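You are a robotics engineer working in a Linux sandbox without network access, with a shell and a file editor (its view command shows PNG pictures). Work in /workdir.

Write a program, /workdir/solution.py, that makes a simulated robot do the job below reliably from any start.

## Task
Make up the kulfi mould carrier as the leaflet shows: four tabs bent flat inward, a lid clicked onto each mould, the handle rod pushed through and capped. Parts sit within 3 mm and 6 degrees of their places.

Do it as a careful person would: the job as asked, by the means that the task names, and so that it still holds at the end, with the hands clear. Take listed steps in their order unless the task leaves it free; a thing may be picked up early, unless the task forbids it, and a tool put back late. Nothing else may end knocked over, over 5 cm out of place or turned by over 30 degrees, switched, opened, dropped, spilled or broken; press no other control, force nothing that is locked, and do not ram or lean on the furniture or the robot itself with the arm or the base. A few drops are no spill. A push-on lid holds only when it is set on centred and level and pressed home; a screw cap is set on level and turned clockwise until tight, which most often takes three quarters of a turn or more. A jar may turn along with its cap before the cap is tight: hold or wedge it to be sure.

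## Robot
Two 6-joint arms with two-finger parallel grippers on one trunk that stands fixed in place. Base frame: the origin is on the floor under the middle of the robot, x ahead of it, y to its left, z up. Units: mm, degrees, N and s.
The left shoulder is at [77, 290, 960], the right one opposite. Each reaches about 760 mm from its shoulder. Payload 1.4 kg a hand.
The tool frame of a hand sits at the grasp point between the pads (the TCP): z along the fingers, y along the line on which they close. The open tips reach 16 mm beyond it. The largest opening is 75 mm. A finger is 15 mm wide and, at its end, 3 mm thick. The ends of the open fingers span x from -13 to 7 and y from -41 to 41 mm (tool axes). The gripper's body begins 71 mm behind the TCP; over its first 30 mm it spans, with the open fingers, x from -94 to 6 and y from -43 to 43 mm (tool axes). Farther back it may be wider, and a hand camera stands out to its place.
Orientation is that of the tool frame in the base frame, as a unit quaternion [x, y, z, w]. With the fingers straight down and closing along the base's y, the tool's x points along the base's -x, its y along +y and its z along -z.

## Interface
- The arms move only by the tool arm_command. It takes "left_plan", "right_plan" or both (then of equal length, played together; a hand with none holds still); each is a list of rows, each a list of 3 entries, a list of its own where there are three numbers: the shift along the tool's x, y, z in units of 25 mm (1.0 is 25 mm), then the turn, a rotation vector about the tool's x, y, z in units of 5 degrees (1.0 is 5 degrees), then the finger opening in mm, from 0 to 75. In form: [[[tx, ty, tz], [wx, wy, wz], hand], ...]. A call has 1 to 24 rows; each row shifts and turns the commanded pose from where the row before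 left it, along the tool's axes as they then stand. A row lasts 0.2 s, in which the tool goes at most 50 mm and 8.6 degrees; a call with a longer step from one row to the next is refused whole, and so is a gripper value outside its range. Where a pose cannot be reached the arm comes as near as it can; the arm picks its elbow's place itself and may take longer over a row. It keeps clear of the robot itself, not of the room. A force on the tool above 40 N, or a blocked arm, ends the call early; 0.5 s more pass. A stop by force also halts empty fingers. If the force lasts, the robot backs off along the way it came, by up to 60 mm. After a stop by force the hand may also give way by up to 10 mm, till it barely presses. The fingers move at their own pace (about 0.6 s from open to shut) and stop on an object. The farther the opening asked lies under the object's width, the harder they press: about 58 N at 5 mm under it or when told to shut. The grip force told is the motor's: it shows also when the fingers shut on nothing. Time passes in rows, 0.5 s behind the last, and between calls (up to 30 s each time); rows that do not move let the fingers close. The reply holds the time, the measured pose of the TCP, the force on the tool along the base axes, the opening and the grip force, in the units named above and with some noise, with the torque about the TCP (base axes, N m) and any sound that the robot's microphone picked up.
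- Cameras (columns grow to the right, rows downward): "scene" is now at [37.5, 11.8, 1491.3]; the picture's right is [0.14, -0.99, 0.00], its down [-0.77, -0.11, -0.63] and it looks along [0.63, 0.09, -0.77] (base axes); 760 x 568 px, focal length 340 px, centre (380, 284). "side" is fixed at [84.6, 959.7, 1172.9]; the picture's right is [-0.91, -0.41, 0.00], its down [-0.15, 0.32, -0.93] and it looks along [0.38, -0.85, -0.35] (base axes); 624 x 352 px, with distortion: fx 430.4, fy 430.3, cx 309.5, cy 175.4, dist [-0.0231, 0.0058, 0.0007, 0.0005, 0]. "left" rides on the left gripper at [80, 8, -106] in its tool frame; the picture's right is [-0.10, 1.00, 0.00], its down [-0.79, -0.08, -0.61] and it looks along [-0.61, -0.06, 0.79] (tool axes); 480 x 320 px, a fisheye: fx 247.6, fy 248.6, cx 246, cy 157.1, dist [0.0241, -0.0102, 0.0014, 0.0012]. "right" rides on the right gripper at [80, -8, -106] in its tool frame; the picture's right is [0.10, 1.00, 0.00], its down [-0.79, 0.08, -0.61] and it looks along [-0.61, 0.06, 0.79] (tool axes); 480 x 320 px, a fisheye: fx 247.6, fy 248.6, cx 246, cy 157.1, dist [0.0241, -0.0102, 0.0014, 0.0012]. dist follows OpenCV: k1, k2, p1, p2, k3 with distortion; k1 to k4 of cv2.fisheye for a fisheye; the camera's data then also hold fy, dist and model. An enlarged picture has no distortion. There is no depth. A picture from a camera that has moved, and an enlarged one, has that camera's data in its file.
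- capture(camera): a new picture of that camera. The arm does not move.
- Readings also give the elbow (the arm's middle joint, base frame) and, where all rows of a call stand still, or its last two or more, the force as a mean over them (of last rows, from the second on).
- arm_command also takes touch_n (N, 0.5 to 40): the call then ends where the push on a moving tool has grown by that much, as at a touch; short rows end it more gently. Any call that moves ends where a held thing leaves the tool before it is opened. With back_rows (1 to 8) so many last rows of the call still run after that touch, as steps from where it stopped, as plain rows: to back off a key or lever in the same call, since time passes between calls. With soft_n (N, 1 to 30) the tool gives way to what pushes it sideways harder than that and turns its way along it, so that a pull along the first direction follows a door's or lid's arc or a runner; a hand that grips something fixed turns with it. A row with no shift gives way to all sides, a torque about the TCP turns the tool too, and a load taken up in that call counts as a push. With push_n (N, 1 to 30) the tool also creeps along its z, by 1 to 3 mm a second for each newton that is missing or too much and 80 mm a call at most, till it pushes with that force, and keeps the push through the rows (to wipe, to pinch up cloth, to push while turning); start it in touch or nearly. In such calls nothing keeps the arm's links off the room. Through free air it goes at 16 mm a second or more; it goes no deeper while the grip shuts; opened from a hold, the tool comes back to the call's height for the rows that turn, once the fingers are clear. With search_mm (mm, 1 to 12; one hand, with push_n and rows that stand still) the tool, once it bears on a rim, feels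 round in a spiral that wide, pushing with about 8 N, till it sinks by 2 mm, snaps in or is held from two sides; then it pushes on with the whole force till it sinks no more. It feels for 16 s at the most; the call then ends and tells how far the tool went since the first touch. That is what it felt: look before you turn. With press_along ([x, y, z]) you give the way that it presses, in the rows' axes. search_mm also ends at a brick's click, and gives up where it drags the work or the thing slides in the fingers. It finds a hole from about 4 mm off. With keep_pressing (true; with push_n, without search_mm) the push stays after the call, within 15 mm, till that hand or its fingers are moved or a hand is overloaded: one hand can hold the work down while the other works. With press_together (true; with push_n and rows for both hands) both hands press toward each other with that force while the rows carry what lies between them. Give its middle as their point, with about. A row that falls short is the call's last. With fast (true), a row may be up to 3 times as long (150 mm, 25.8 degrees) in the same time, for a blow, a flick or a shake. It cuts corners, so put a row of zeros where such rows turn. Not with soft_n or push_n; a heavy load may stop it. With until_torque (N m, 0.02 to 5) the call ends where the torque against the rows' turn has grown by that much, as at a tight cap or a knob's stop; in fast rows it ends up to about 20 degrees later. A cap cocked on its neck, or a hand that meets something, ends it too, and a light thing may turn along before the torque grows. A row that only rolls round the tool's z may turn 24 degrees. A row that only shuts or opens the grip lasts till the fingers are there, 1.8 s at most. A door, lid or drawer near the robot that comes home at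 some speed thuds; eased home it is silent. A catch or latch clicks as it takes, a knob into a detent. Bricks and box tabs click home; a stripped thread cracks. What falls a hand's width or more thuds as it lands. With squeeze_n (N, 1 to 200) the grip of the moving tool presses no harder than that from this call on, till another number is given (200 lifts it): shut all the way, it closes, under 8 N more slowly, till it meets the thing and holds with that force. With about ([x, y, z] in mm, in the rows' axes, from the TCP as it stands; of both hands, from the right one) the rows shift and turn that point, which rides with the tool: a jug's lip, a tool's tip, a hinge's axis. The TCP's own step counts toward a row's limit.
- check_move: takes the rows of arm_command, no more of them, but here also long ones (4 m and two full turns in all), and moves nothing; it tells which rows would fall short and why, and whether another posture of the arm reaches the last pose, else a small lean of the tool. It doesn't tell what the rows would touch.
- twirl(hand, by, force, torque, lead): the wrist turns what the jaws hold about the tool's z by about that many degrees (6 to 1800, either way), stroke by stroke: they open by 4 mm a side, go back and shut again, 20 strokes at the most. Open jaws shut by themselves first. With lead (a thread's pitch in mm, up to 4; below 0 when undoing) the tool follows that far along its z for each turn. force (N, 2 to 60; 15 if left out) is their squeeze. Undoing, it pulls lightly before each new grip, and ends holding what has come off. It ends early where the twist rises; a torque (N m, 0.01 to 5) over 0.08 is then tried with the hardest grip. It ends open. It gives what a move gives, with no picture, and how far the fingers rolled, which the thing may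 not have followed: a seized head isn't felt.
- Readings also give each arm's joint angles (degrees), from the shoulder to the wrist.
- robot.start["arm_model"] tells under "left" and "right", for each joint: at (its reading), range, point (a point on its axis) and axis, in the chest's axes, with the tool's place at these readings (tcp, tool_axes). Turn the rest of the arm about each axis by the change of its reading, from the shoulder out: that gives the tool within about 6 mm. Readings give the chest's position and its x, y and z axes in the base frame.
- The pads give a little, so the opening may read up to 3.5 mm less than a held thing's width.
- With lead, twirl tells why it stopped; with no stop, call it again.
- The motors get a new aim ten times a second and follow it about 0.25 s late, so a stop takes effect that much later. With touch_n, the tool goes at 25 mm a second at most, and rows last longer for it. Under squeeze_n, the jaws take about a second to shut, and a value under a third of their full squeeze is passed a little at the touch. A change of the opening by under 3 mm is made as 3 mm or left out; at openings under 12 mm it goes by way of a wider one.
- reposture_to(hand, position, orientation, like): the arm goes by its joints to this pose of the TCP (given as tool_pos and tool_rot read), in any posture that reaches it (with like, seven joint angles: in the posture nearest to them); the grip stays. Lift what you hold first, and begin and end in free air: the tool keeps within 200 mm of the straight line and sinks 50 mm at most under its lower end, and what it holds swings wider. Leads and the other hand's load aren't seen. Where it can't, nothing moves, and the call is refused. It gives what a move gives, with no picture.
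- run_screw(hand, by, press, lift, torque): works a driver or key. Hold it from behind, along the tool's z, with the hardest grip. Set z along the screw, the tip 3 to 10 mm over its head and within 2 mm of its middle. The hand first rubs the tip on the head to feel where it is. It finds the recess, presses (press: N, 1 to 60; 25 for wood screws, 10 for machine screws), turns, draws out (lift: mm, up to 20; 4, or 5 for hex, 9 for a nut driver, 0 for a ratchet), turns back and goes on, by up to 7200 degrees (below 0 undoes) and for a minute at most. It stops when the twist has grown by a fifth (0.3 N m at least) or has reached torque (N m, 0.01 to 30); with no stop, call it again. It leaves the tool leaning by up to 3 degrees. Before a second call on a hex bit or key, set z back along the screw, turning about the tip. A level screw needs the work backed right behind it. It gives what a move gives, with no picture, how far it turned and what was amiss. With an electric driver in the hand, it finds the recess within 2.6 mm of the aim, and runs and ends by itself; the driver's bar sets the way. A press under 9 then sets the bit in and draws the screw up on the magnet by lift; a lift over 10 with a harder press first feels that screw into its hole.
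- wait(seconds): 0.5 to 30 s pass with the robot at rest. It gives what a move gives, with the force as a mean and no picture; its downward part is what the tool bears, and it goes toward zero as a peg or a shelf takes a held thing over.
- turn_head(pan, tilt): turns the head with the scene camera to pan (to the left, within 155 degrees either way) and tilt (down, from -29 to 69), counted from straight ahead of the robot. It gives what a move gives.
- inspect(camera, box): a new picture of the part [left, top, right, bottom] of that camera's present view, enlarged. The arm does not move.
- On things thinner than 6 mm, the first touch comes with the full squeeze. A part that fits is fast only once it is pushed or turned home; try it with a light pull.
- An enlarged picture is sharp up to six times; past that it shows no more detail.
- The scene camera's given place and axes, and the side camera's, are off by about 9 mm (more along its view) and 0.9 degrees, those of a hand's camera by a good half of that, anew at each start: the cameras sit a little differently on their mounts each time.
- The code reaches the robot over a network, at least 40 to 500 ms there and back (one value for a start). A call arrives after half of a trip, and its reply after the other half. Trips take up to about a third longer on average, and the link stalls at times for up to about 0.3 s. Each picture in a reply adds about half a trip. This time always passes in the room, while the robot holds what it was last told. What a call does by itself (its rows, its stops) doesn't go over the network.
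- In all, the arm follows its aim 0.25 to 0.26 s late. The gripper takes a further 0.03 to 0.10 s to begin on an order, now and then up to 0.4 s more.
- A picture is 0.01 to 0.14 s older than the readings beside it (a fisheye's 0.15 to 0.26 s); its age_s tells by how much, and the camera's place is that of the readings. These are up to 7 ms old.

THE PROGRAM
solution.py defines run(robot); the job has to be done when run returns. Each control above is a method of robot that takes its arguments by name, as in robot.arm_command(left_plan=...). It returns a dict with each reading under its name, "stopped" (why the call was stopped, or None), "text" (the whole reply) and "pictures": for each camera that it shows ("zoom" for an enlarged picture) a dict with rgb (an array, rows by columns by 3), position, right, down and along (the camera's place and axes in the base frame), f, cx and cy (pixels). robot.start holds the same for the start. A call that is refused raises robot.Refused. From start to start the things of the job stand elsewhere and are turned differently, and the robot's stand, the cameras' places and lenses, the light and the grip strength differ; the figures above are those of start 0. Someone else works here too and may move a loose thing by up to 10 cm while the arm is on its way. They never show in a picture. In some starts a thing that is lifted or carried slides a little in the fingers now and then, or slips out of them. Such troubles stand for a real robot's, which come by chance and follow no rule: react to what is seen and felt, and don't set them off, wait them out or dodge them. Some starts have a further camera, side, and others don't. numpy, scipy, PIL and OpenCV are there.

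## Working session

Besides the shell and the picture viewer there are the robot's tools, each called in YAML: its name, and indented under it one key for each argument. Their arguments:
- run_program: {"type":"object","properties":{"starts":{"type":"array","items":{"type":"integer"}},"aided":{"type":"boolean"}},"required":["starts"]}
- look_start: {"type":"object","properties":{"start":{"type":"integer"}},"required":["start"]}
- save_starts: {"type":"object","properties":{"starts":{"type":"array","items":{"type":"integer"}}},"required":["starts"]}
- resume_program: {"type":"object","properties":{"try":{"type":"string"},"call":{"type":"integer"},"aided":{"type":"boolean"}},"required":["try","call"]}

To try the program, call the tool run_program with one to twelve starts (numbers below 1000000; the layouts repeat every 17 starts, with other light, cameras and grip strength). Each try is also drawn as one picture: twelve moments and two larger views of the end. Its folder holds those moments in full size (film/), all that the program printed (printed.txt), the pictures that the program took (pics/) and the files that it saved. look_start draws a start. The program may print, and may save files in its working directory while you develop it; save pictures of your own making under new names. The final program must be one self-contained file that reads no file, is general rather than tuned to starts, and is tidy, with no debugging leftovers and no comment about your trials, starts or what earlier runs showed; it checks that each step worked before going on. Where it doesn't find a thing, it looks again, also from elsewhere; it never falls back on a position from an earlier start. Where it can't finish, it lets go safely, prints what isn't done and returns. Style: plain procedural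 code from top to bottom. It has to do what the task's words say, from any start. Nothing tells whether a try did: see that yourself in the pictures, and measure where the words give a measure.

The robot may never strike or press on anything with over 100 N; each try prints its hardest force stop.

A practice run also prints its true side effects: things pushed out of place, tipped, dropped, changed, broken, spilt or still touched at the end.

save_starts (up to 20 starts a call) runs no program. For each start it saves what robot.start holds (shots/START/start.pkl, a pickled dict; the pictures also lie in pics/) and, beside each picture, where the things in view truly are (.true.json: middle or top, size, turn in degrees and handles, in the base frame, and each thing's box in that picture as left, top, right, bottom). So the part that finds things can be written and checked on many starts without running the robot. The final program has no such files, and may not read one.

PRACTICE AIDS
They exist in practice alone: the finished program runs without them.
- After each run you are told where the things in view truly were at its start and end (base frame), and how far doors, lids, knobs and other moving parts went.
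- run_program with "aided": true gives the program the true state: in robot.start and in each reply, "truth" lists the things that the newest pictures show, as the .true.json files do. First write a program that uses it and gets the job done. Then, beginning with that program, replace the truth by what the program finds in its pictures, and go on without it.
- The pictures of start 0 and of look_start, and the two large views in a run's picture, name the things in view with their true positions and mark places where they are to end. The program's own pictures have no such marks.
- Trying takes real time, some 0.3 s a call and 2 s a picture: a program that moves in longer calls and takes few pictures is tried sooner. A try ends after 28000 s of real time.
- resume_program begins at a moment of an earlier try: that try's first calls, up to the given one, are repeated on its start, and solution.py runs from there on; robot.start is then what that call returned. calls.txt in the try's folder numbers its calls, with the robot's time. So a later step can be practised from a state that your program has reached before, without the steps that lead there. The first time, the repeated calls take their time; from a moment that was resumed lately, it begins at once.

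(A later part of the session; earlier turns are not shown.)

```bash
cd /workdir/dev; cat base.py shape.py
```

```text
import numpy as np
import cv2
from scipy.sparse.csgraph import dijkstra
from scipy.spatial import ConvexHull
from scipy.spatial.transform import Rotation

SIDES = {"left": 1.0, "right": -1.0}
UP = np.array([0.0, 0.0, 1.0])


def unit(v):
    v = np.asarray(v, float)
    return v / np.maximum(np.linalg.norm(v, axis=-1, keepdims=True), 1e-12)


def turn(v):
    return cv2.Rodrigues(np.radians(np.array(v, float)))[0]


def turn_vector(R):
    return np.degrees(Rotation.from_matrix(R).as_rotvec())


def frame(R=None, p=(0, 0, 0)):
    T = np.eye(4)
    if R is not None:
        T[:3, :3] = R
    T[:3, 3] = p
    return T


def inv(T):
    return frame(T[:3, :3].T, -T[:3, :3].T @ T[:3, 3])


def apply(T, P):
    return np.asarray(P, float) @ T[:3, :3].T + T[:3, 3]


def moved(T, x):
    """T shifted by x[:3] and turned about its own origin by x[3:], both along the outer axes."""
    return frame(turn(x[3:6]) @ T[:3, :3], T[:3, 3] + x[:3])


def difference(A, B):
    return np.r_[A[:3, 3] - B[:3, 3], turn_vector(A[:3, :3] @ B[:3, :3].T)]


def shifted(T, d):
    return frame(T[:3, :3], T[:3, 3] + np.asarray(d, float))


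def blend(A, B, t):
    return frame(A[:3, :3] @ turn(t * turn_vector(A[:3, :3].T @ B[:3, :3])), A[:3, 3] + t * (B[:3, 3] - A[:3, 3]))


def swung(T, point, v):
    """T turned about point by the rotation vector v."""
    return frame(turn(v), np.array(point) - turn(v) @ point) @ T


def gap(A, B):
    return np.linalg.norm(A[:3, 3] - B[:3, 3]), np.linalg.norm(turn_vector(A[:3, :3].T @ B[:3, :3]))


def hand_axes(azimuth, tilt, roll=0.0):
    return turn([0, 0, azimuth]) @ turn([0, 180 - tilt, 0]) @ turn([0, 0, roll])


LOW = np.array([-148.0, -88, 2, -88, 2, -118])
HIGH = np.array([173.0, 118, 175, 88, 178, 118])


def link_frames(side, q):
    s = SIDES[side]
    steps = [((60, 300 * s, 960), (0, 0, -s * q[0])), ((20, 0, 0), (0, q[1], 0)), ((0, 0, 264), (0, q[2], 0)),
             ((-60, 0, 245), (0, q[3], 0)), ((0, 0, 74), (-s * (q[4] - 90), 0, 0)), ((0, 0, 0), (0, 0, -s * q[5])),
             ((44, 0, 166.3), (0, 0, 0))]
    T, out = np.eye(4), []
    for p, v in steps:
        T = T @ frame(turn(v), p)
        out.append(T)
    return out


def joints_for(side, T):
    s = SIDES[side]
    w = apply(T, [-44, 0, -166.3]) - [60, 300 * s, 960]
    a = np.arctan2(w[1], w[0])
    R = turn([0, 0, -np.degrees(a)]) @ T[:3, :3]
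    pitch = np.arctan2(R[0, 2], R[2, 2]) % (2 * np.pi)
    lean = -np.arcsin(np.clip(R[1, 2], -1, 1))
    rest = turn([-np.degrees(lean), 0, 0]) @ turn([0, -np.degrees(pitch), 0]) @ R
    r, h = np.hypot(w[0], w[1]) - 20 - 74 * np.sin(pitch), w[2] - 74 * np.cos(pitch)
    fore, kink = np.hypot(60, 245), np.arctan2(60, 245)
    c = (r * r + h * h - 264 ** 2 - fore ** 2) / (2 * 264 * fore)
    if abs(c) > 1:
        return None
    bend = np.arccos(c)
    shoulder = np.arctan2(r, h) - np.arctan2(fore * np.sin(bend), 264 + fore * c)
    q = np.degrees([-s * a, shoulder, bend + kink, pitch - shoulder - bend - kink, np.pi / 2 - s * lean,
                    -s * np.arctan2(rest[1, 0], rest[0, 0])])
    return (q + 180) % 360 - 180


def read_pose(r, side):
    return frame(Rotation.from_quat(r[side + "_tool_rot"]).as_matrix(), r[side + "_tool_pos"])


def read_joints(r, side):
    return np.delete(np.array(r[side + "_joint angles"], float), 2)


def camera_pose(pic):
    U, _, V = np.linalg.svd(np.array([pic["right"], pic["down"], pic["along"]], float).T)
    return frame(U @ V, pic["position"])


def to_pixels(pic, C):
    C = np.asarray(C, float)
    if pic.get("model") == "fisheye":
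        rho = np.maximum(np.hypot(C[..., 0], C[..., 1]), 1e-9)
        th = np.arctan2(rho, C[..., 2])
        k = pic["dist"]
        t2 = th * th
        m = th * (1 + t2 * (k[0] + t2 * (k[1] + t2 * (k[2] + t2 * k[3])))) / rho
    else:
        m = 1 / np.maximum(C[..., 2], 1e-3)
    return np.stack([pic["cx"] + pic["f"] * m * C[..., 0], pic["cy"] + pic.get("fy", pic["f"]) * m * C[..., 1]], -1)


def to_rays(pic, uv):
    uv = np.asarray(uv, float)
    x, y = (uv[..., 0] - pic["cx"]) / pic["f"], (uv[..., 1] - pic["cy"]) / pic.get("fy", pic["f"])
    if pic.get("model") != "fisheye":
        return unit(np.stack([x, y, np.ones_like(x)], -1))
    d = np.maximum(np.hypot(x, y), 1e-9)
    th, k = d.copy(), pic["dist"]
    for _ in range(6):
        t2 = th * th
        th = d / (1 + t2 * (k[0] + t2 * (k[1] + t2 * (k[2] + t2 * k[3]))))
    return np.stack([np.sin(th) * x / d, np.sin(th) * y / d, np.cos(th)], -1)


# ---------------------------------------------------------------- the parts: outlines to look for, solids to avoid

TABLE = 760.0
HOLES = [(x, y) for x in (-58.0, 0.0, 58.0) for y in (-33.0, 33.0)]
TABS = [(x, y) for x in (-100.0, 100.0) for y in (-42.0, 42.0)]
EAR, EYE, WALL, DECK, TAB_TOP = 110.7, 83.7, 50.0, 51.3, 72.0
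MOULD_HEIGHT, LID_HEIGHT, CAP_HEIGHT, SHAFT = 87.0, 12.0, 16.0, 238.0
PLAIN, GOLD, RED, DARK = np.array([[0, 0, 0], [0.4, 0.4, -0.8], [0.8, -0.6, -0.2], [-0.33, -0.33, -0.33]])
PROFILES = {"lid": [(22.8, 0), (22.1, 10.5), (20.5, 12)], "cap": [(9.8, 0), (9.8, 14.3), (8.2, 16)],
            "mould": [(13, 0), (20, 75), (20, 87)], "head": [(8.2, -16), (9.8, -14.3), (9.8, 0)],
            "shaft": [(4, 0), (4, 236.4), (2.5, 238)], "bottle": [(46, 3), (43, 100), (10, 198)]}


def line(a, b, count, tone=PLAIN):
    a, b = np.array(a, float), np.array(b, float)
    t = (np.arange(count) + 0.8) / (count + 0.6)
    return np.hstack([a + np.outer(t, b - a), np.tile(np.r_[unit(b - a), tone], (count, 1))])


def ring(centre, radius, count, tone=PLAIN, u=(1, 0, 0), v=(0, 1, 0)):
    a = np.arange(count) * 2 * np.pi / count
    out, along = np.outer(np.cos(a), u) + np.outer(np.sin(a), v), np.outer(-np.sin(a), u) + np.outer(np.cos(a), v)
    return np.hstack([np.array(centre) + radius * out, along, np.tile(tone, (count, 1))])


def silhouette(profile, eye, count, tone):
    """Outline of a convex turned part as seen from eye."""
    P = np.array(profile, float)
    normals = np.vstack([[0, -1], unit(np.diff(P, axis=0)[:, ::-1] * [1, -1]), [0, 1]])
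    parts = []
    for (r, z), below, above in zip(P, normals, normals[1:]):
        M = ring((0, 0, z), r, count, tone)
        view = np.c_[M[:, :2] @ eye[:2] / r - r, np.full(count, eye[2] - z)]
        parts.append(M[(view @ below) * (view @ above) < 0])
    for a, b, n in zip(P, P[1:], normals[1:]):
        c = (a[0] - n[1] * (eye[2] - a[1]) / n[0]) / max(np.hypot(eye[0], eye[1]), 1e-6)
        if abs(c) < 1 and b[1] - a[1] > 5:
            for angle in np.arctan2(eye[1], eye[0]) + np.arccos(c) * np.array([-1, 1]):
                w = np.array([np.cos(angle), np.sin(angle)])
                parts.append(line([*a[0] * w, a[1]], [*b[0] * w, b[1]], int(2 + (b[1] - a[1]) / 7), tone))
    return np.vstack(parts)


def plate_outline():
    M = [ring((x, y, 0), 18.5, 20) for x, y in HOLES]
    for x, y in TABS:
        for e in (-1, 1):
            M += [line((x + 1.9 * e, y - 7, 0), (x + 1.9 * e, y + 7, 0), 3), line((x - 1, y + 8.3 * e, 0), (x + 1, y + 8.3 * e, 0), 1)]
    for s in (-1, 1):
        x = s * EAR
        M += [line((-111, 62.5 * s, 0), (111, 62.5 * s, 0), 26), line((x, -9, 95), (x, 9, 95), 4),
              ring((x, 0, EYE), 5.2, 12, PLAIN, (0, 1, 0), (0, 0, 1))]
        for t in (-1, 1):
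            M += [line((111 * s, 15 * t, 0), (111 * s, 62.5 * t, 0), 7), line((x, 12.5 * t, 0), (x, 12.5 * t, 92), 12)]
    return np.vstack(M)


def pan_outline():
    M = []
    for s in (-1, 1):
        x = 100 * s
        M += [line((-100, 60 * s, 15), (100, 60 * s, 15), 26), line((-100, 60.5 * s, 0.3), (100, 60.5 * s, 0.3), 12),
              line((x, -60, 0.3), (x, 60, 0.3), 8), line((x, -34, WALL), (x, 34, WALL), 10)]
        for t in (-1, 1):
            M += [line((x, 50 * t, WALL), (x, 60 * t, WALL), 2), line((x, 60 * t, 15), (x, 60 * t, WALL), 5)]
    return np.vstack(M)


def tab_outline():
    M = [line((0, -3, 22), (0, 3, 22), 2)]
    for e in (-1, 1):
        M += [line((0, 7 * e, 3), (0, 7 * e, 18), 4), line((0, 7 * e, 18), (0, 3 * e, 22), 1)]
    return np.vstack(M)


def block_outline():
    M = [ring((x, y, 28), 15.8, 16, DARK) for x in (-62, 0, 62) for y in (-32, 32)]
    for s in (-1, 1):
        M += [line((-95, 62.5 * s, 28), (95, 62.5 * s, 28), 20), line((95 * s, -62.5, 28), (95 * s, 62.5, 28), 14)]
    return np.vstack(M)


def polyline(corners, count, tone=PLAIN):
    return np.vstack([line(a, b, count, tone) for a, b in zip(corners, corners[1:])])


def carried(T, M):
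    return np.hstack([apply(T, M[:, :3]), M[:, 3:6] @ T[:3, :3].T, M[:, 6:]])


OUTLINES = {"plate": plate_outline(), "block": block_outline(), "tab": tab_outline(),
            "stand": np.vstack([polyline([(x + a, b, 16) for a, b in ((-7, -55), (7, -55), (7, 55), (-7, 55), (-7, -55))], 7) for x in (-29, 29)]),
            "leaflet": polyline([(0, -210, 1), (0, 210, 1), (150, 210, 260), (150, -210, 260), (0, -210, 1)], 16),
            "beam": polyline([(90, -100, 80), (0, -100, 80), (0, -100, 0), (0, 100, 0), (150, 100, 0), (300, 100, 0)], 12, DARK)}
OUTLINES["pan"] = np.vstack([pan_outline()] + [carried(frame(None, (x, y, WALL)), tab_outline()) for x, y in TABS])


MOUTH = ring((0, 0, MOULD_HEIGHT), 18.0, 40, DARK)


def lying(thing):
    return abs(thing["pose"][2, 2]) < 0.7


def outline(thing, eye):
    """Edge samples (point, tangent, colour inside) of a part in its own frame, as seen from eye."""
    kind, eye = thing["kind"], apply(inv(thing["pose"]), eye)
    if "outline" in thing:
        return thing["outline"]
    if kind == "rod":
        return np.vstack([silhouette(PROFILES["head"], eye, 32, RED), silhouette(PROFILES["shaft"], eye, 12, PLAIN)])
    if kind == "mould" and not lying(thing):
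        return MOUTH
    if kind in PROFILES:
        return silhouette(PROFILES[kind], eye, 48 if kind == "lid" else 32, {"lid": GOLD, "cap": RED}.get(kind, PLAIN))
    return OUTLINES.get(kind, np.zeros((0, 9)))


def convex(corners):
    corners = np.array(corners, float)
    centre = (corners.min(0) + corners.max(0)) / 2
    return {"faces": np.unique(ConvexHull(corners).equations.round(5), axis=0), "centre": centre,
            "radius": np.linalg.norm(corners - centre, axis=1).max(), "corners": corners}


def box(xs, ys, zs):
    return convex([(x, y, z) for x in xs for y in ys for z in zs])


def drum(profile):
    return convex(np.vstack([ring((0, 0, z), r, 12)[:, :3] for r, z in profile]))


SOLIDS = {"lid": [drum([(23, 0), (23, 12)])], "cap": [drum([(10, 0), (10, 16)])], "mould": [drum(PROFILES["mould"])],
          "rod": [drum([(10, -16), (10, 0)]), drum([(4, 0), (4, SHAFT)])],
          "plate": [box((-111, 111), (-62.5, 62.5), (-1, 0))] + [box((x - 0.5, x + 0.5), (-12.5, 12.5), (0, 95)) for x in (-EAR, EAR)],
          "pan": [box((x - 0.5, x + 0.5), (-60, 60), (0, WALL)) for x in (-100, 100)]
          + [box((-100, 100), (y - 0.5, y + 0.5), (0, 15)) for y in (-60, 60)]
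          + [box((x - 0.5, x + 0.5), (y - 7, y + 7), (WALL, TAB_TOP)) for x, y in TABS],
          "tab": [box((-0.5, 0.5), (-7, 7), (0, 22))],
          "cover": [box((-105, 105), (-60, 60), (0, 16))],
          "stand": [box((x - 7, x + 7), (-55, 55), (0, 16)) for x in (-29, 29)] + [box((-29, 29), (-15, 15), (0, 9))],
          "cradle": [box((x - 13, x + 13), (-24, 24), (0, 27)) for x in (46, 176)] + [box((46, 176), (-14, 14), (0, 9))],
          "bottle": [drum([(48, 0), (60, 230), (60, 300)])],
          "block": [box((-95, 95), (-62.5, 62.5), (0, 28))],
          "leaflet": [convex([(x, y, z) for x, z in ((0, 0), (150, 260), (170, 0)) for y in (-210, 210)])],
          "beam": [box((0, 700), (-100, 100), (0, 84)),
                   convex([(x, y, z) for x in (62, 510) for y, z in ((-100, 84), (102, 84), (102, 100), (70, 380), (35, 380))])]}


FINGER_Z = (16, 8, -2, -14, -30, -48, -71)
FINGER_BACK = (-5.3, -10.9, -20.3, -31.3, -45.1, -64, -90)
FINGER_THICK = (2.85, 4.1, 6.1, 7.7, 15, 22.5, 25)
HAND_BODY = [box((-94, 6), (-45, 45), (-100, -71)), box((-75, -13), (-31, 31), (-200, -100)),
             box((-98, 75), (-14, 14), (-128, -110)), box((72, 102), (-23, 23), (-134, -100))]


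def finger_solids(width):
    pieces = []
    for s in (-1, 1):
        cuts = [[(6, s * width / 2, z), (6, s * (width / 2 + t), z), (x, s * width / 2, z), (x, s * (width / 2 + 0.4 * t + 1), z)]
                for z, x, t in zip(FINGER_Z, FINGER_BACK, FINGER_THICK)]
        pieces += [convex(sum(cuts[:4], [])), convex(sum(cuts[3:], []))]
    return pieces


def finger_outline(s, width):
    back = [(x, s * (width / 2 + y), z) for x, y, z in zip(FINGER_BACK, (0.2, 0, 0.2, 1, 1.9), FINGER_Z)]
    outer = [(6, s * (width / 2 + t), z) for t, z in zip(FINGER_THICK[:6], FINGER_Z)]
    return np.vstack([polyline(back, 6, DARK), polyline(outer, 6, DARK), line(back[0], (6, back[0][1], 16), 4, DARK)])
```

```bash
cd /workdir/dev; cat see.py
```

```text
# ---------------------------------------------------------------- fitting outlines to pictures

MIDDLES = {"lid": (0, 0, 6), "cap": (0, 0, 8), "rod": (0, 0, -8), "mould": (0, 0, MOULD_HEIGHT), "beam": (60, 0, 40),
           "bottle": (0, 0, 90)}


def make_view(pic):
    view = dict(pic)
    view["soft"] = cv2.GaussianBlur(np.asarray(pic["rgb"], np.float32)[..., :3] + 25, (0, 0), 0.7)
    return view


def in_picture(view, uv, border=3):
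    h, w = view["soft"].shape[:2]
    return (uv[..., 0] > border) & (uv[..., 0] < w - 1 - border) & (uv[..., 1] > border) & (uv[..., 1] < h - 1 - border)


def sample(image, uv):
    uv = np.asarray(uv, np.float32)
    return cv2.remap(image, uv[..., 0], uv[..., 1], cv2.INTER_LINEAR, borderMode=cv2.BORDER_REPLICATE)


def hidden(P, eye, blocker, grow):
    """Which points lie behind the solids of blocker, grown by grow."""
    back = inv(blocker["pose"])
    P, eye = apply(back, P), apply(back, eye)
    length = np.linalg.norm(eye - P, axis=1)
    out = np.zeros(len(P), bool)
    for piece in blocker.get("solids") or SOLIDS[blocker["kind"]]:
        F = piece["faces"]
        a, b = P @ F[:, :3].T + F[:, 3] - grow, F[:, :3] @ eye + F[:, 3] - grow
        t = a / np.where(abs(a - b) < 1e-9, 1e-9, a - b)
        enter, leave = np.where(a > 0, t, 0).max(1), np.where(b > 0, t, 1).min(1)
        out |= (b > 0).any() & ~((a > 0) & (b > 0)).any(1) & (enter < leave) & (leave * length > 4)
    return out


def visible_outline(thing, eye, blockers):
    M = carried(thing["pose"], outline(thing, eye))
    keep = np.ones(len(M), bool)
    for b in blockers:
        if b is not thing or b["kind"] in ("plate", "pan"):
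            keep &= ~hidden(M[:, :3], eye, b, b.get("blur", 1.0) if b is not thing else -0.3)
    return M[keep]


def project(view, camera, M, middle):
    """Pixels of edge samples, their outward normals and the pixels' motion along these for a shift of the samples."""
    C = apply(inv(camera), M[:, :3])
    uv = to_pixels(view, C)
    slope = np.stack([to_pixels(view, C + 0.1 * axis) - uv for axis in camera[:3, :3]], -1) / 0.1
    along = unit(np.einsum("nij,nj->ni", slope, M[:, 3:6]))
    n = np.c_[along[:, 1], -along[:, 0]]
    if middle is not None:
        n *= np.where(((uv - to_pixels(view, apply(inv(camera), middle))) * n).sum(1) < 0, -1, 1)[:, None]
    elif len(n):
        n *= -1
    return uv, n, np.einsum("ni,nij->nj", n, slope), in_picture(view, uv) & (C[:, 2] > 15)


def middle_of(thing):
    middle = thing.get("middle", MIDDLES.get(thing["kind"]))
    return None if middle is None else apply(thing["pose"], middle)


def find_edges(view, uv, n, tone, reach):
    """Offset along n to the likeliest edge within reach pixels, and its strength between 0 and 1."""
    s = np.arange(-np.ceil(reach.max()) - 3, np.ceil(reach.max()) + 3.1, 0.5)
    across = np.c_[n[:, 1], -n[:, 0]]
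    strip = sum(sample(view["soft"], (uv + k * across)[:, None] + s[:, None] * n[:, None]) for k in (-1.2, 0, 1.2)) / 3
    plain, g, s = strip[:, :-2] - strip[:, 2:], np.log(strip[:, :-2] / strip[:, 2:]), s[1:-1]
    grey = g.mean(2)
    g = np.where(tone.any(1)[:, None], np.maximum((g * tone[:, None]).sum(2), 0),
                 np.sqrt(grey ** 2 + 6 * ((g - grey[..., None]) ** 2).sum(2)))
    x = s / reach[:, None]
    score = ((g >= np.roll(g, 1, 1)) & (g > np.roll(g, -1, 1)) & (abs(x) <= 1)) * g / (g + 0.1) * np.exp(-x * x)
    i, k = np.arange(len(g)), np.clip(score.argmax(1), 3, len(s) - 4)
    strength = g[i, k] * (score.max(1) > 0) * (g[i, k] > 0.015)
    slope = (plain * plain[i, k][:, None]).sum(2)
    k = k - 2 + slope[i[:, None], k[:, None] + np.arange(-2, 3)].argmax(1)
    a, b, c = slope[i, k - 1], slope[i, k], slope[i, k + 1]
    return s[k] + np.clip(0.25 * (a - c) / np.minimum(a - 2 * b + c, -1e-6), -0.3, 0.3), strength / (strength + 0.04)


def adjust(views, camera, camera_spread, loose, blockers, reaches):
    """Fits the camera and the things of loose, a list of (thing, spreads along its own axes), to edges in the views.

    Moves the things, notes how well each matches, and returns the camera with the information gained on it."""
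    size = 6 + 6 * len(loose)
    prior = np.diag(np.r_[np.zeros(6), np.ravel([1 / np.square(s) for _, s in loose])])
    prior[:6, :6] = np.linalg.inv(camera_spread)
    first, starts, x = camera, [t["pose"] for t, _ in loose], np.zeros(size)
    for reach in reaches:
        blocks = []
        for k, (thing, _) in enumerate(loose):
            M = visible_outline(thing, camera[:3, 3], blockers)
            good, seen, R = 0, 0, starts[k][:3, :3]
            for view in views:
                uv, n, g, ok = project(view, camera, M, middle_of(thing))
                if ok.sum() < 4:
                    continue
                P, g = M[ok, :3], g[ok]
                scale = view["f"] / np.linalg.norm(P - camera[:3, 3], axis=1)
                span = np.clip(reach * scale, 1.8, 25)
                off, weight = find_edges(view, uv[ok], n[ok], M[ok, 6:], span)
                J = np.hstack([-g, -np.radians(np.cross(P - camera[:3, 3], g)), g @ R,
                               np.radians(np.cross(P - thing["pose"][:3, 3], g)) @ R])
                blocks.append((np.r_[0:6, 6 + 6 * k:12 + 6 * k], J, off, weight, span / 3.5))
                good, seen = good + ((weight > 0.35) & (abs(off) < np.maximum(0.9, 0.7 * scale))).sum(), seen + ok.sum()
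            thing["match"], thing["seen"] = good / max(seen, 1), seen
        step, H = np.zeros(size), prior
        for sweep in range(4):
            H, b = prior.copy(), -prior @ x
            for columns, J, off, weight, soft in blocks:
                w = weight / (1 + ((J @ step[columns] - off) / soft / (1 if sweep else 2.5)) ** 2) / np.maximum(soft, 0.8) ** 2
                H[np.ix_(columns, columns)] += J.T @ (w[:, None] * J)
                b[columns] += J.T @ (w * off)
            step = np.linalg.solve(H, b)
        x += step
        camera = moved(first, x[:6])
        for k, (thing, _) in enumerate(loose):
            thing["pose"] = starts[k] @ moved(np.eye(4), x[6 + 6 * k:12 + 6 * k])
    return camera, np.linalg.inv(np.linalg.inv(H)[:6, :6]) - prior[:6, :6]


def edge_field(view, tone, blur):
    """Edge directions as two planes: plain gradients for a colour, doubled angles for edges of any kind."""
    key = (tuple(tone), round(blur, 1))
    if key not in view:
        image = cv2.GaussianBlur(np.log(view["soft"]), (0, 0), 0.8)
        gx, gy = cv2.Sobel(image, -1, 1, 0) / 8, cv2.Sobel(image, -1, 0, 1) / 8
        if tone.any():
            field = -np.dstack([gx @ tone, gy @ tone])
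            field /= np.linalg.norm(field, axis=2, keepdims=True) + 0.06
        else:
            gx, gy = [3 * g - 2 * g.mean(2, keepdims=True) for g in (gx, gy)]
            field = np.dstack([(gx * gx - gy * gy).mean(2), 2 * (gx * gy).mean(2)])
            field /= np.linalg.norm(field, axis=2, keepdims=True) + 0.001
        view[key] = cv2.GaussianBlur(field.astype(np.float32), (0, 0), blur)
    return view[key]


def scan(view, camera, thing, shifts, step, blockers=()):
    """Edge support for the thing at each of the shifts of its pose."""
    probe = dict(thing, pose=shifted(thing["pose"], shifts.mean(0)))
    M = visible_outline(probe, camera[:3, 3], [probe, *blockers])
    if len(M) < 4:
        return np.zeros(len(shifts))
    M = M[::max(1, len(M) // 70)]
    n = project(view, camera, M, middle_of(probe))[1]
    R = camera[:3, :3]
    C = ((shifts - shifts.mean(0)) @ R)[:, None].astype(np.float32) + apply(inv(camera), M[:, :3]).astype(np.float32)
    uv = to_pixels(view, C)
    blur = max(0.8, 0.55 * step * view["f"] / np.linalg.norm(probe["pose"][:3, 3] - camera[:3, 3]))
    total = 0
    for tone in np.unique(M[:, 6:], axis=0):
        some = (M[:, 6:] == tone).all(1)
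        a, b = n[some].T
        want = np.c_[a, b] if tone.any() else np.c_[a * a - b * b, 2 * a * b]
        support = (sample(edge_field(view, tone, blur), uv[:, some]) * want.astype(np.float32)).sum(2)
        total = total + (support * in_picture(view, uv[:, some])).sum(1)
    return total / len(M)


def slide(view, camera, thing, spans, blockers):
    """Shifts a thing, by up to each of two spans either way, to where the picture bears it out best."""
    a, b = [np.outer(np.linspace(-1, 1, 2 * int(np.linalg.norm(s)) + 1), s) for s in spans]
    shifts = (a[:, None] + b).reshape(-1, 3)
    thing["pose"] = shifted(thing["pose"], shifts[scan(view, camera, thing, shifts, 1.5, blockers).argmax()])


def candidates(views, camera, kind, poses, area, step, count, apart):
    """The best supported poses of a kind: each of poses shifted over area, ((x0, x1), (y0, y1))."""
    grid = np.array([(x, y, 0) for x in np.arange(*area[0], step) for y in np.arange(*area[1], step)], float)
    found = []
    for view in views:
        inside = grid[in_picture(view, to_pixels(view, apply(inv(camera), grid + poses[0][:3, 3])), 0)]
        for shifts in np.array_split(inside, len(inside) // 8000 + 1) if len(inside) else []:
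            for pose in poses:
                score = scan(view, camera, {"kind": kind, "pose": pose}, shifts, step)
                for _ in range(count if len(poses) < 4 else 1):
                    k = score.argmax()
                    found.append((score[k], shifted(pose, shifts[k])))
                    score[np.linalg.norm(shifts - shifts[k], axis=1) < apart] = -1
    best = []
    for score, pose in sorted(found, key=lambda f: -f[0]):
        if len(best) < count and all(gap(pose, b["pose"])[0] > apart or gap(pose, b["pose"])[1] > 5 for b in best):
            best.append({"kind": kind, "pose": pose, "support": score})
    return best
```

```bash
cd /workdir/dev; cat survey.py arm.py
```

```text
# ---------------------------------------------------------------- finding the parts from the head

WORK_AREA = ((290, 790), (-520, 760))
STILL = np.eye(6) * 1e-8
STANDING = [10, 10, 0.05, 0.01, 0.01, 4]
SPREADS = {"plate": [10, 10, 3, 0.5, 3, 4], "rod": [0.1, 10, 10, 4, 0.2, 1]}
FILL = {"lid": (GOLD, 9, 20, 70, 0.3), "cap": (RED, 12, 7, 40, 0.3), "mould": (DARK, MOULD_HEIGHT, 13, 25, 0.45)}


def upright(x, y, z=TABLE, yaw=0.0):
    return frame(turn([0, 0, yaw]), (x, y, z))


def has_its_colour(views, camera, thing, blockers):
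    """Whether the inside of a lid, cap or mould's mouth is gold, red or dark, where it shows."""
    tone, z, radius, share, least = FILL[thing["kind"]]
    P = apply(thing["pose"], np.vstack([ring((0, 0, z), radius * k, 12)[:, :3] for k in (0.5, 1)]))
    for b in blockers:
        if b is not thing:
            P = P[~hidden(P, camera[:3, 3], b, 1.0)]
    values = []
    for view in views:
        uv = to_pixels(view, apply(inv(camera), P))
        uv = uv[in_picture(view, uv)]
        if len(uv):
            usual = np.percentile(view["soft"][::8, ::8].reshape(-1, 3), 60, axis=0)
            values += list(np.log(sample(view["soft"], uv[None])[0] / usual) @ tone)
    return len(values) > 3 and np.percentile(values, share) > least


def best_fit(views, camera, guesses, spread, blockers):
    for thing in guesses:
        adjust(views, camera, STILL, [(thing, spread)], blockers + [thing], [8, 6, 4, 3, 2, 1.5])
    return max(guesses, key=lambda t: t["match"] * min(t["seen"], 60), default={"match": 0})


def find_large(views, camera, kind, area, blockers, loose_height=False):
    yaws = range(-20, 21, 4) if kind in ("leaflet", "beam") else range(0, 180, 5)
    lies = ((0, 17), (6, 13), (-6, 13)) if kind == "plate" else ((0, 0),)
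    poses = [frame(turn([0, 0, yaw]) @ turn([0, tilt, 0]), (0, 0, TABLE + z)) for yaw in yaws for tilt, z in lies]
    guesses = candidates(views, camera, kind, poses, area, 8 if kind in ("leaflet", "beam") else 5, 4, 15)
    spread = np.maximum(SPREADS.get(kind, STANDING), [0, 0, 12, 1, 1, 0] if loose_height else 0)
    thing = best_fit(views, camera, guesses, spread, blockers)
    return thing if thing["match"] > 0.5 else None


def find_round(views, camera, kind, area, blockers, count):
    found = []
    for thing in candidates(views, camera, kind, [upright(0, 0)], area, 2.5, 30 if kind == "mould" else 2 * count + 2, 16):
        if has_its_colour(views, camera, thing, blockers):
            adjust(views, camera, STILL, [(thing, SPREADS.get(kind, STANDING))], blockers, [4, 3, 2, 1.5, 1.5])
            if thing["match"] > (0.8 if kind == "mould" else 0.4) and thing["seen"] > 9 and has_its_colour(views, camera, thing, blockers):
                found.append(thing)
    kept = []
    for thing in sorted(found, key=lambda t: -t["match"]):
        if all(np.linalg.norm((thing["pose"] - k["pose"])[:2, 3]) > 20 for k in kept):
            kept.append(thing)
    return kept[:count]


def find_rod(views, camera, area, blockers):
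    guesses = []
    for spot in candidates(views, camera, "cap", [upright(0, 0, TABLE + 12)], area, 2.5, 5, 20):
        x, y = spot["pose"][:2, 3]
        lying = [frame(turn([0, 0, yaw]) @ turn([0, 90, 0]), (0, 0, TABLE + 20)) for yaw in np.arange(0, 360, 2.0)]
        guesses += candidates(views, camera, "rod", lying, ((x - 16, x + 17), (y - 16, y + 17)), 3, 1, 10)
    rod = best_fit(views, camera, sorted(guesses, key=lambda t: -t["support"])[:3], SPREADS["rod"], blockers)
    return rod if rod["match"] > 0.45 else None


def level_camera(views, camera, things):
    """The head camera's true height and lean, from the sizes of parts that stand level on the table."""
    for thing in things:
        if thing["kind"] != "plate":
            p, R = thing["pose"][:3, 3], thing["pose"][:3, :3]
            p = p + (p - camera[:3, 3]) * (TABLE - p[2]) / (p[2] - camera[2, 3])
            thing["pose"] = upright(*p, np.degrees(np.arctan2(R[1, 0], R[0, 0])))
    loose = [(t, np.array(SPREADS.get(t["kind"], STANDING)) * [4, 4, 2, 1, 1, 1]) for t in things]
    return adjust(views, camera, np.diag([0.01, 0.01, 15, 1, 1, 0.001]) ** 2, loose, things, [6, 5, 4, 3, 2, 2, 1.5, 1.5])[0]


# ---------------------------------------------------------------- where a hand truly is

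# An arm's errors: base (6), joint zeros (6), camera mount (6), play of the joints (6).
ERROR_SPREAD = np.r_[12, 12, 2, 0.12, 0.12, 1, 0.6, 0.8, 1.5, 2, 1, 3, 3, 3, 5, 0.3, 0.3, 0.3, 0.04, 0.03, 0.03, 0.05, 0.15, 0.15]
PLAY = 0.13
UNMODELLED = np.diag([0.6, 0.6, 0.6, 0.12, 0.12, 0.12]) ** 2


def new_arm(side, start):
    pose = read_pose(start, side)
    errors = np.zeros(24)
    errors[18] = PLAY
    return {"side": side, "aim": pose, "read": pose, "grip": 75.0, "width": start[side + "_width"], "load": None,
            "mount": inv(pose) @ camera_pose(start["pictures"][side]), "errors": errors, "spread": np.diag(ERROR_SPREAD ** 2),
            "fix": np.eye(4), "q": joints_for(side, pose), "lag": np.zeros(6), "hang": np.zeros(6),
            "force": np.zeros(3), "hover": None, "calibrated": False, "lens": start["pictures"][side]}


def base_of(arm, errors):
    pivot = frame(None, (400, 0, 850))
    return moved(pivot, errors[:6]) @ inv(pivot)


def modelled_hand(arm, errors):
    return base_of(arm, errors) @ link_frames(arm["side"], arm["q"] + errors[6:12] - errors[18:] * arm["lag"])[-1]


def modelled_camera(arm, errors):
    return modelled_hand(arm, errors) @ moved(arm["mount"], errors[12:18])


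def hand_pose(arm):
    return arm["fix"] @ modelled_hand(arm, arm["errors"])


def hand_camera(arm):
    return arm["fix"] @ modelled_camera(arm, arm["errors"])


def hand_body(arm, pose=None):
    return {"kind": "hand", "pose": hand_pose(arm) if pose is None else pose, "blur": 2.5,
            "solids": finger_solids(arm["width"]) + HAND_BODY[:2]}


def carried_thing(arm):
    arm["load"]["pose"] = hand_pose(arm) @ arm["hold"]
    return arm["load"]


def note_joints(arm, q):
    if q is not None:
        arm["lag"], arm["q"] = np.clip(arm["lag"] + (q - arm["q"]) / PLAY, -1, 1), q


def camera_slopes(arm, errors):
    camera = modelled_camera(arm, errors)
    return camera, np.array([difference(modelled_camera(arm, errors + 0.05 * e), camera) / 0.05 for e in np.eye(24)]).T


def learn(arm, camera, information):
    """Updates the arm's errors with a camera pose that was measured against the parts."""
    noise = np.linalg.inv(information + 1e-4 * np.eye(6)) + UNMODELLED
    errors, P = arm["errors"], arm["spread"]
    for _ in range(2):
        expected, H = camera_slopes(arm, errors)
        gain = P @ H.T @ np.linalg.inv(H @ P @ H.T + noise)
        errors = arm["errors"] + gain @ (difference(camera, expected) + H @ (errors - arm["errors"]))
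    arm["errors"], arm["spread"] = errors, P - gain @ H @ P


def fit_mount(arm, views):
    """Finds how the camera sits on the hand from the outline of the open fingers."""
    fingers = [{"kind": "finger", "pose": np.eye(4), "outline": finger_outline(s, arm["width"]),
                "middle": (-8, s * (arm["width"] / 2 + 6), -20)} for s in (-1, 1)]
    shifts = np.array([(x, y, 0.0) for x in range(-14, 15) for y in range(-10, 11)])
    support = sum(scan(v, arm["mount"], f, shifts, 1.5) for f in fingers for v in views)
    spread = np.diag(ERROR_SPREAD[12:18] ** 2)
    mount, information = adjust(views, shifted(arm["mount"], -shifts[support.argmax()]), 2 * spread,
                                [(f, [1e-3] * 6) for f in fingers], [], [3, 3, 2, 2, 1.5, 1, 1])
    if min(f["match"] for f in fingers) < 0.35:
        return False
    noise = np.linalg.inv(information + 1e-4 * np.eye(6)) + np.diag([0.4, 0.3, 0.6, 0.3, 0.3, 0.3]) ** 2
    gain = spread @ np.linalg.inv(spread + noise)
    arm["errors"][12:18], arm["spread"][12:18, 12:18] = gain @ difference(mount, arm["mount"]), spread - gain @ spread
    return True


def in_sight(view, camera, things):
    out = []
    for t in things:
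        C = apply(inv(camera) @ t["pose"], outline(t, camera[:3, 3])[:, :3])
        if (in_picture(view, to_pixels(view, C)) & (C[:, 2] > 15) & (np.linalg.norm(C, axis=1) < 520)).sum() > 8:
            out.append(t)
    return out


def rough_camera(view, camera, marks, blockers, far):
    """The turn and shift of a hand camera, within far, that lay the known parts best over its picture."""
    steps = np.linspace(-far, far, 33)
    shifts = np.array([(x, y, 0.0) for x in steps for y in steps])
    best = (-np.inf, camera)
    for roll in np.linspace(-far / 6, far / 6, 9 if far > 20 else 3):
        tried = moved(camera, np.r_[0, 0, 0, 0, 0, roll])
        support = sum(scan(view, tried, t, shifts, far / 8, blockers) * min(len(visible_outline(t, tried[:3, 3], blockers)), 120) for t in marks)
        if support.max() > best[0]:
            best = (support.max(), shifted(tried, -shifts[support.argmax()]))
    return best[1]


def match_of(things):
    return sum(t["match"] * t["seen"] for t in things) / max(sum(t["seen"] for t in things), 1)


def fit_camera(arm, views, things, focus, far, reaches):
    """One try to fit a hand's camera, on copies of the things. Returns the camera, its information, the marks and the focus."""
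    expected, H = camera_slopes(arm, arm["errors"])
    spread = H @ arm["spread"] @ H.T + UNMODELLED * (3 if far else 1)
    others = [dict(t) for t in in_sight(views[0], expected, things) if all(t is not f for f, _ in focus)]
    marks = [t for t in others if t["kind"] not in ("leaflet", "beam", "bottle") and "seat" not in t]
    focus = [(dict(t), s) for t, s in focus]
    blockers = others + [t for t, _ in focus] + ([carried_thing(arm)] if arm["load"] else []) + [hand_body(arm)]
    start = rough_camera(views[0], expected, marks + [t for t, _ in focus], blockers[-1:], far) if far and (marks or focus) else expected
    blockers[-1]["pose"] = start @ inv(expected) @ blockers[-1]["pose"]
    loose = [(t, np.array([0.5, 0.5, 0.4, 0.15, 0.15, 0.15]) * (3 if lying(t) else t.get("doubt", 1))) for t in marks]
    return (*adjust(views, start, spread, loose + focus, blockers, reaches), marks, [t for t, _ in focus])


def place_hand(arm, views, things, focus=()):
    """Fits the hand's camera to the known parts, and the things of focus, (thing, spreads), to the pictures."""
    note_joints(arm, joints_for(arm["side"], camera_pose(views[0]) @ inv(arm["mount"])))
    arm["fix"] = np.eye(4)
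    H = camera_slopes(arm, arm["errors"])[1]
    spread = H @ arm["spread"] @ H.T
    fine = [4, 3, 2, 1.5, 1]
    tries = [(0, fine), (0, [8, 6, 5] + fine), (12, [5] + fine)]
    if np.sqrt(np.trace(spread[:3, :3])) + 4 * np.sqrt(np.trace(spread[3:, 3:])) > 5:
        tries = [(48, [10, 10, 7, 5] + fine)] + tries
    best = (-1, None)
    for far, reaches in tries:
        fit = fit_camera(arm, views, things, focus, far, reaches)
        score = (match_of(fit[2] + fit[3]) + match_of(fit[3] or fit[2])) / 2
        if score > best[0] + 0.04:
            best = (score, fit)
        if best[0] > 0.8:
            break
    camera, information, marks, found = best[1]
    for (thing, _), copy in zip(focus, found):
        thing.update(copy)
    seen = sum(t["seen"] for t in marks)
    if match_of(marks) > 0.55 and seen > 60:
        learn(arm, camera, information)
    arm["fix"] = camera @ inv(modelled_camera(arm, arm["errors"]))
    return match_of(marks), seen


HOLD_SPREADS = {"lid": [2, 0.3, 1.5, 0.6, 2.5, 1], "mould": [2, 0.3, 2, 0.4, 3, 1], "cap": [2, 0.3, 1.5, 0.6, 4, 1],
                "plate": [1, 2, 3, 2, 2, 1], "pan": [1, 2, 3, 2, 2, 1], "rod": [2, 0.3, 3, 0.4, 3, 1]}


def fit_hold(arm, views, hold, reaches):
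    kind, mount = arm["load"]["kind"], moved(arm["mount"], arm["errors"][12:18])
    thing = {"kind": kind, "pose": hold}
    if kind == "mould":
        body = silhouette(PROFILES[kind], apply(inv(hold), mount[:3, 3]), 32, PLAIN)
        thing["outline"] = np.vstack([MOUTH, body[body[:, 2] < 74]])
    adjust(views, mount, STILL, [(thing, HOLD_SPREADS[kind])], [thing, dict(hand_body(arm, np.eye(4)), blur=1.2)], reaches)
    return thing


def fit_load(arm, views):
    """Measures how the carried thing sits in the fingers, where it may have slid or turned. Returns how well it matches."""
    best = fit_hold(arm, views, arm["hold"], [5, 4, 3, 2, 1.5, 1, 1])
    if best["match"] < 0.8:
        down = unit(-hand_pose(arm)[2, :3] * [1, 0, 1])
        holds = [swung(shifted(arm["hold"], slide * down), (0, 0, 6), (0, angle, 0)) for slide in (0, 4, 8, 12, 16) for angle in (0, -9, 9)]
        other = max((fit_hold(arm, views, hold, [3, 3, 2, 1.5, 1]) for hold in holds), key=lambda t: t["match"])
        best = fit_hold(arm, views, other["pose"], [2, 1.5, 1, 1]) if other["match"] > best["match"] + 0.08 else best
    if best["match"] > 0.45:
        arm["hold"] = best["pose"]
    return best["match"]
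```

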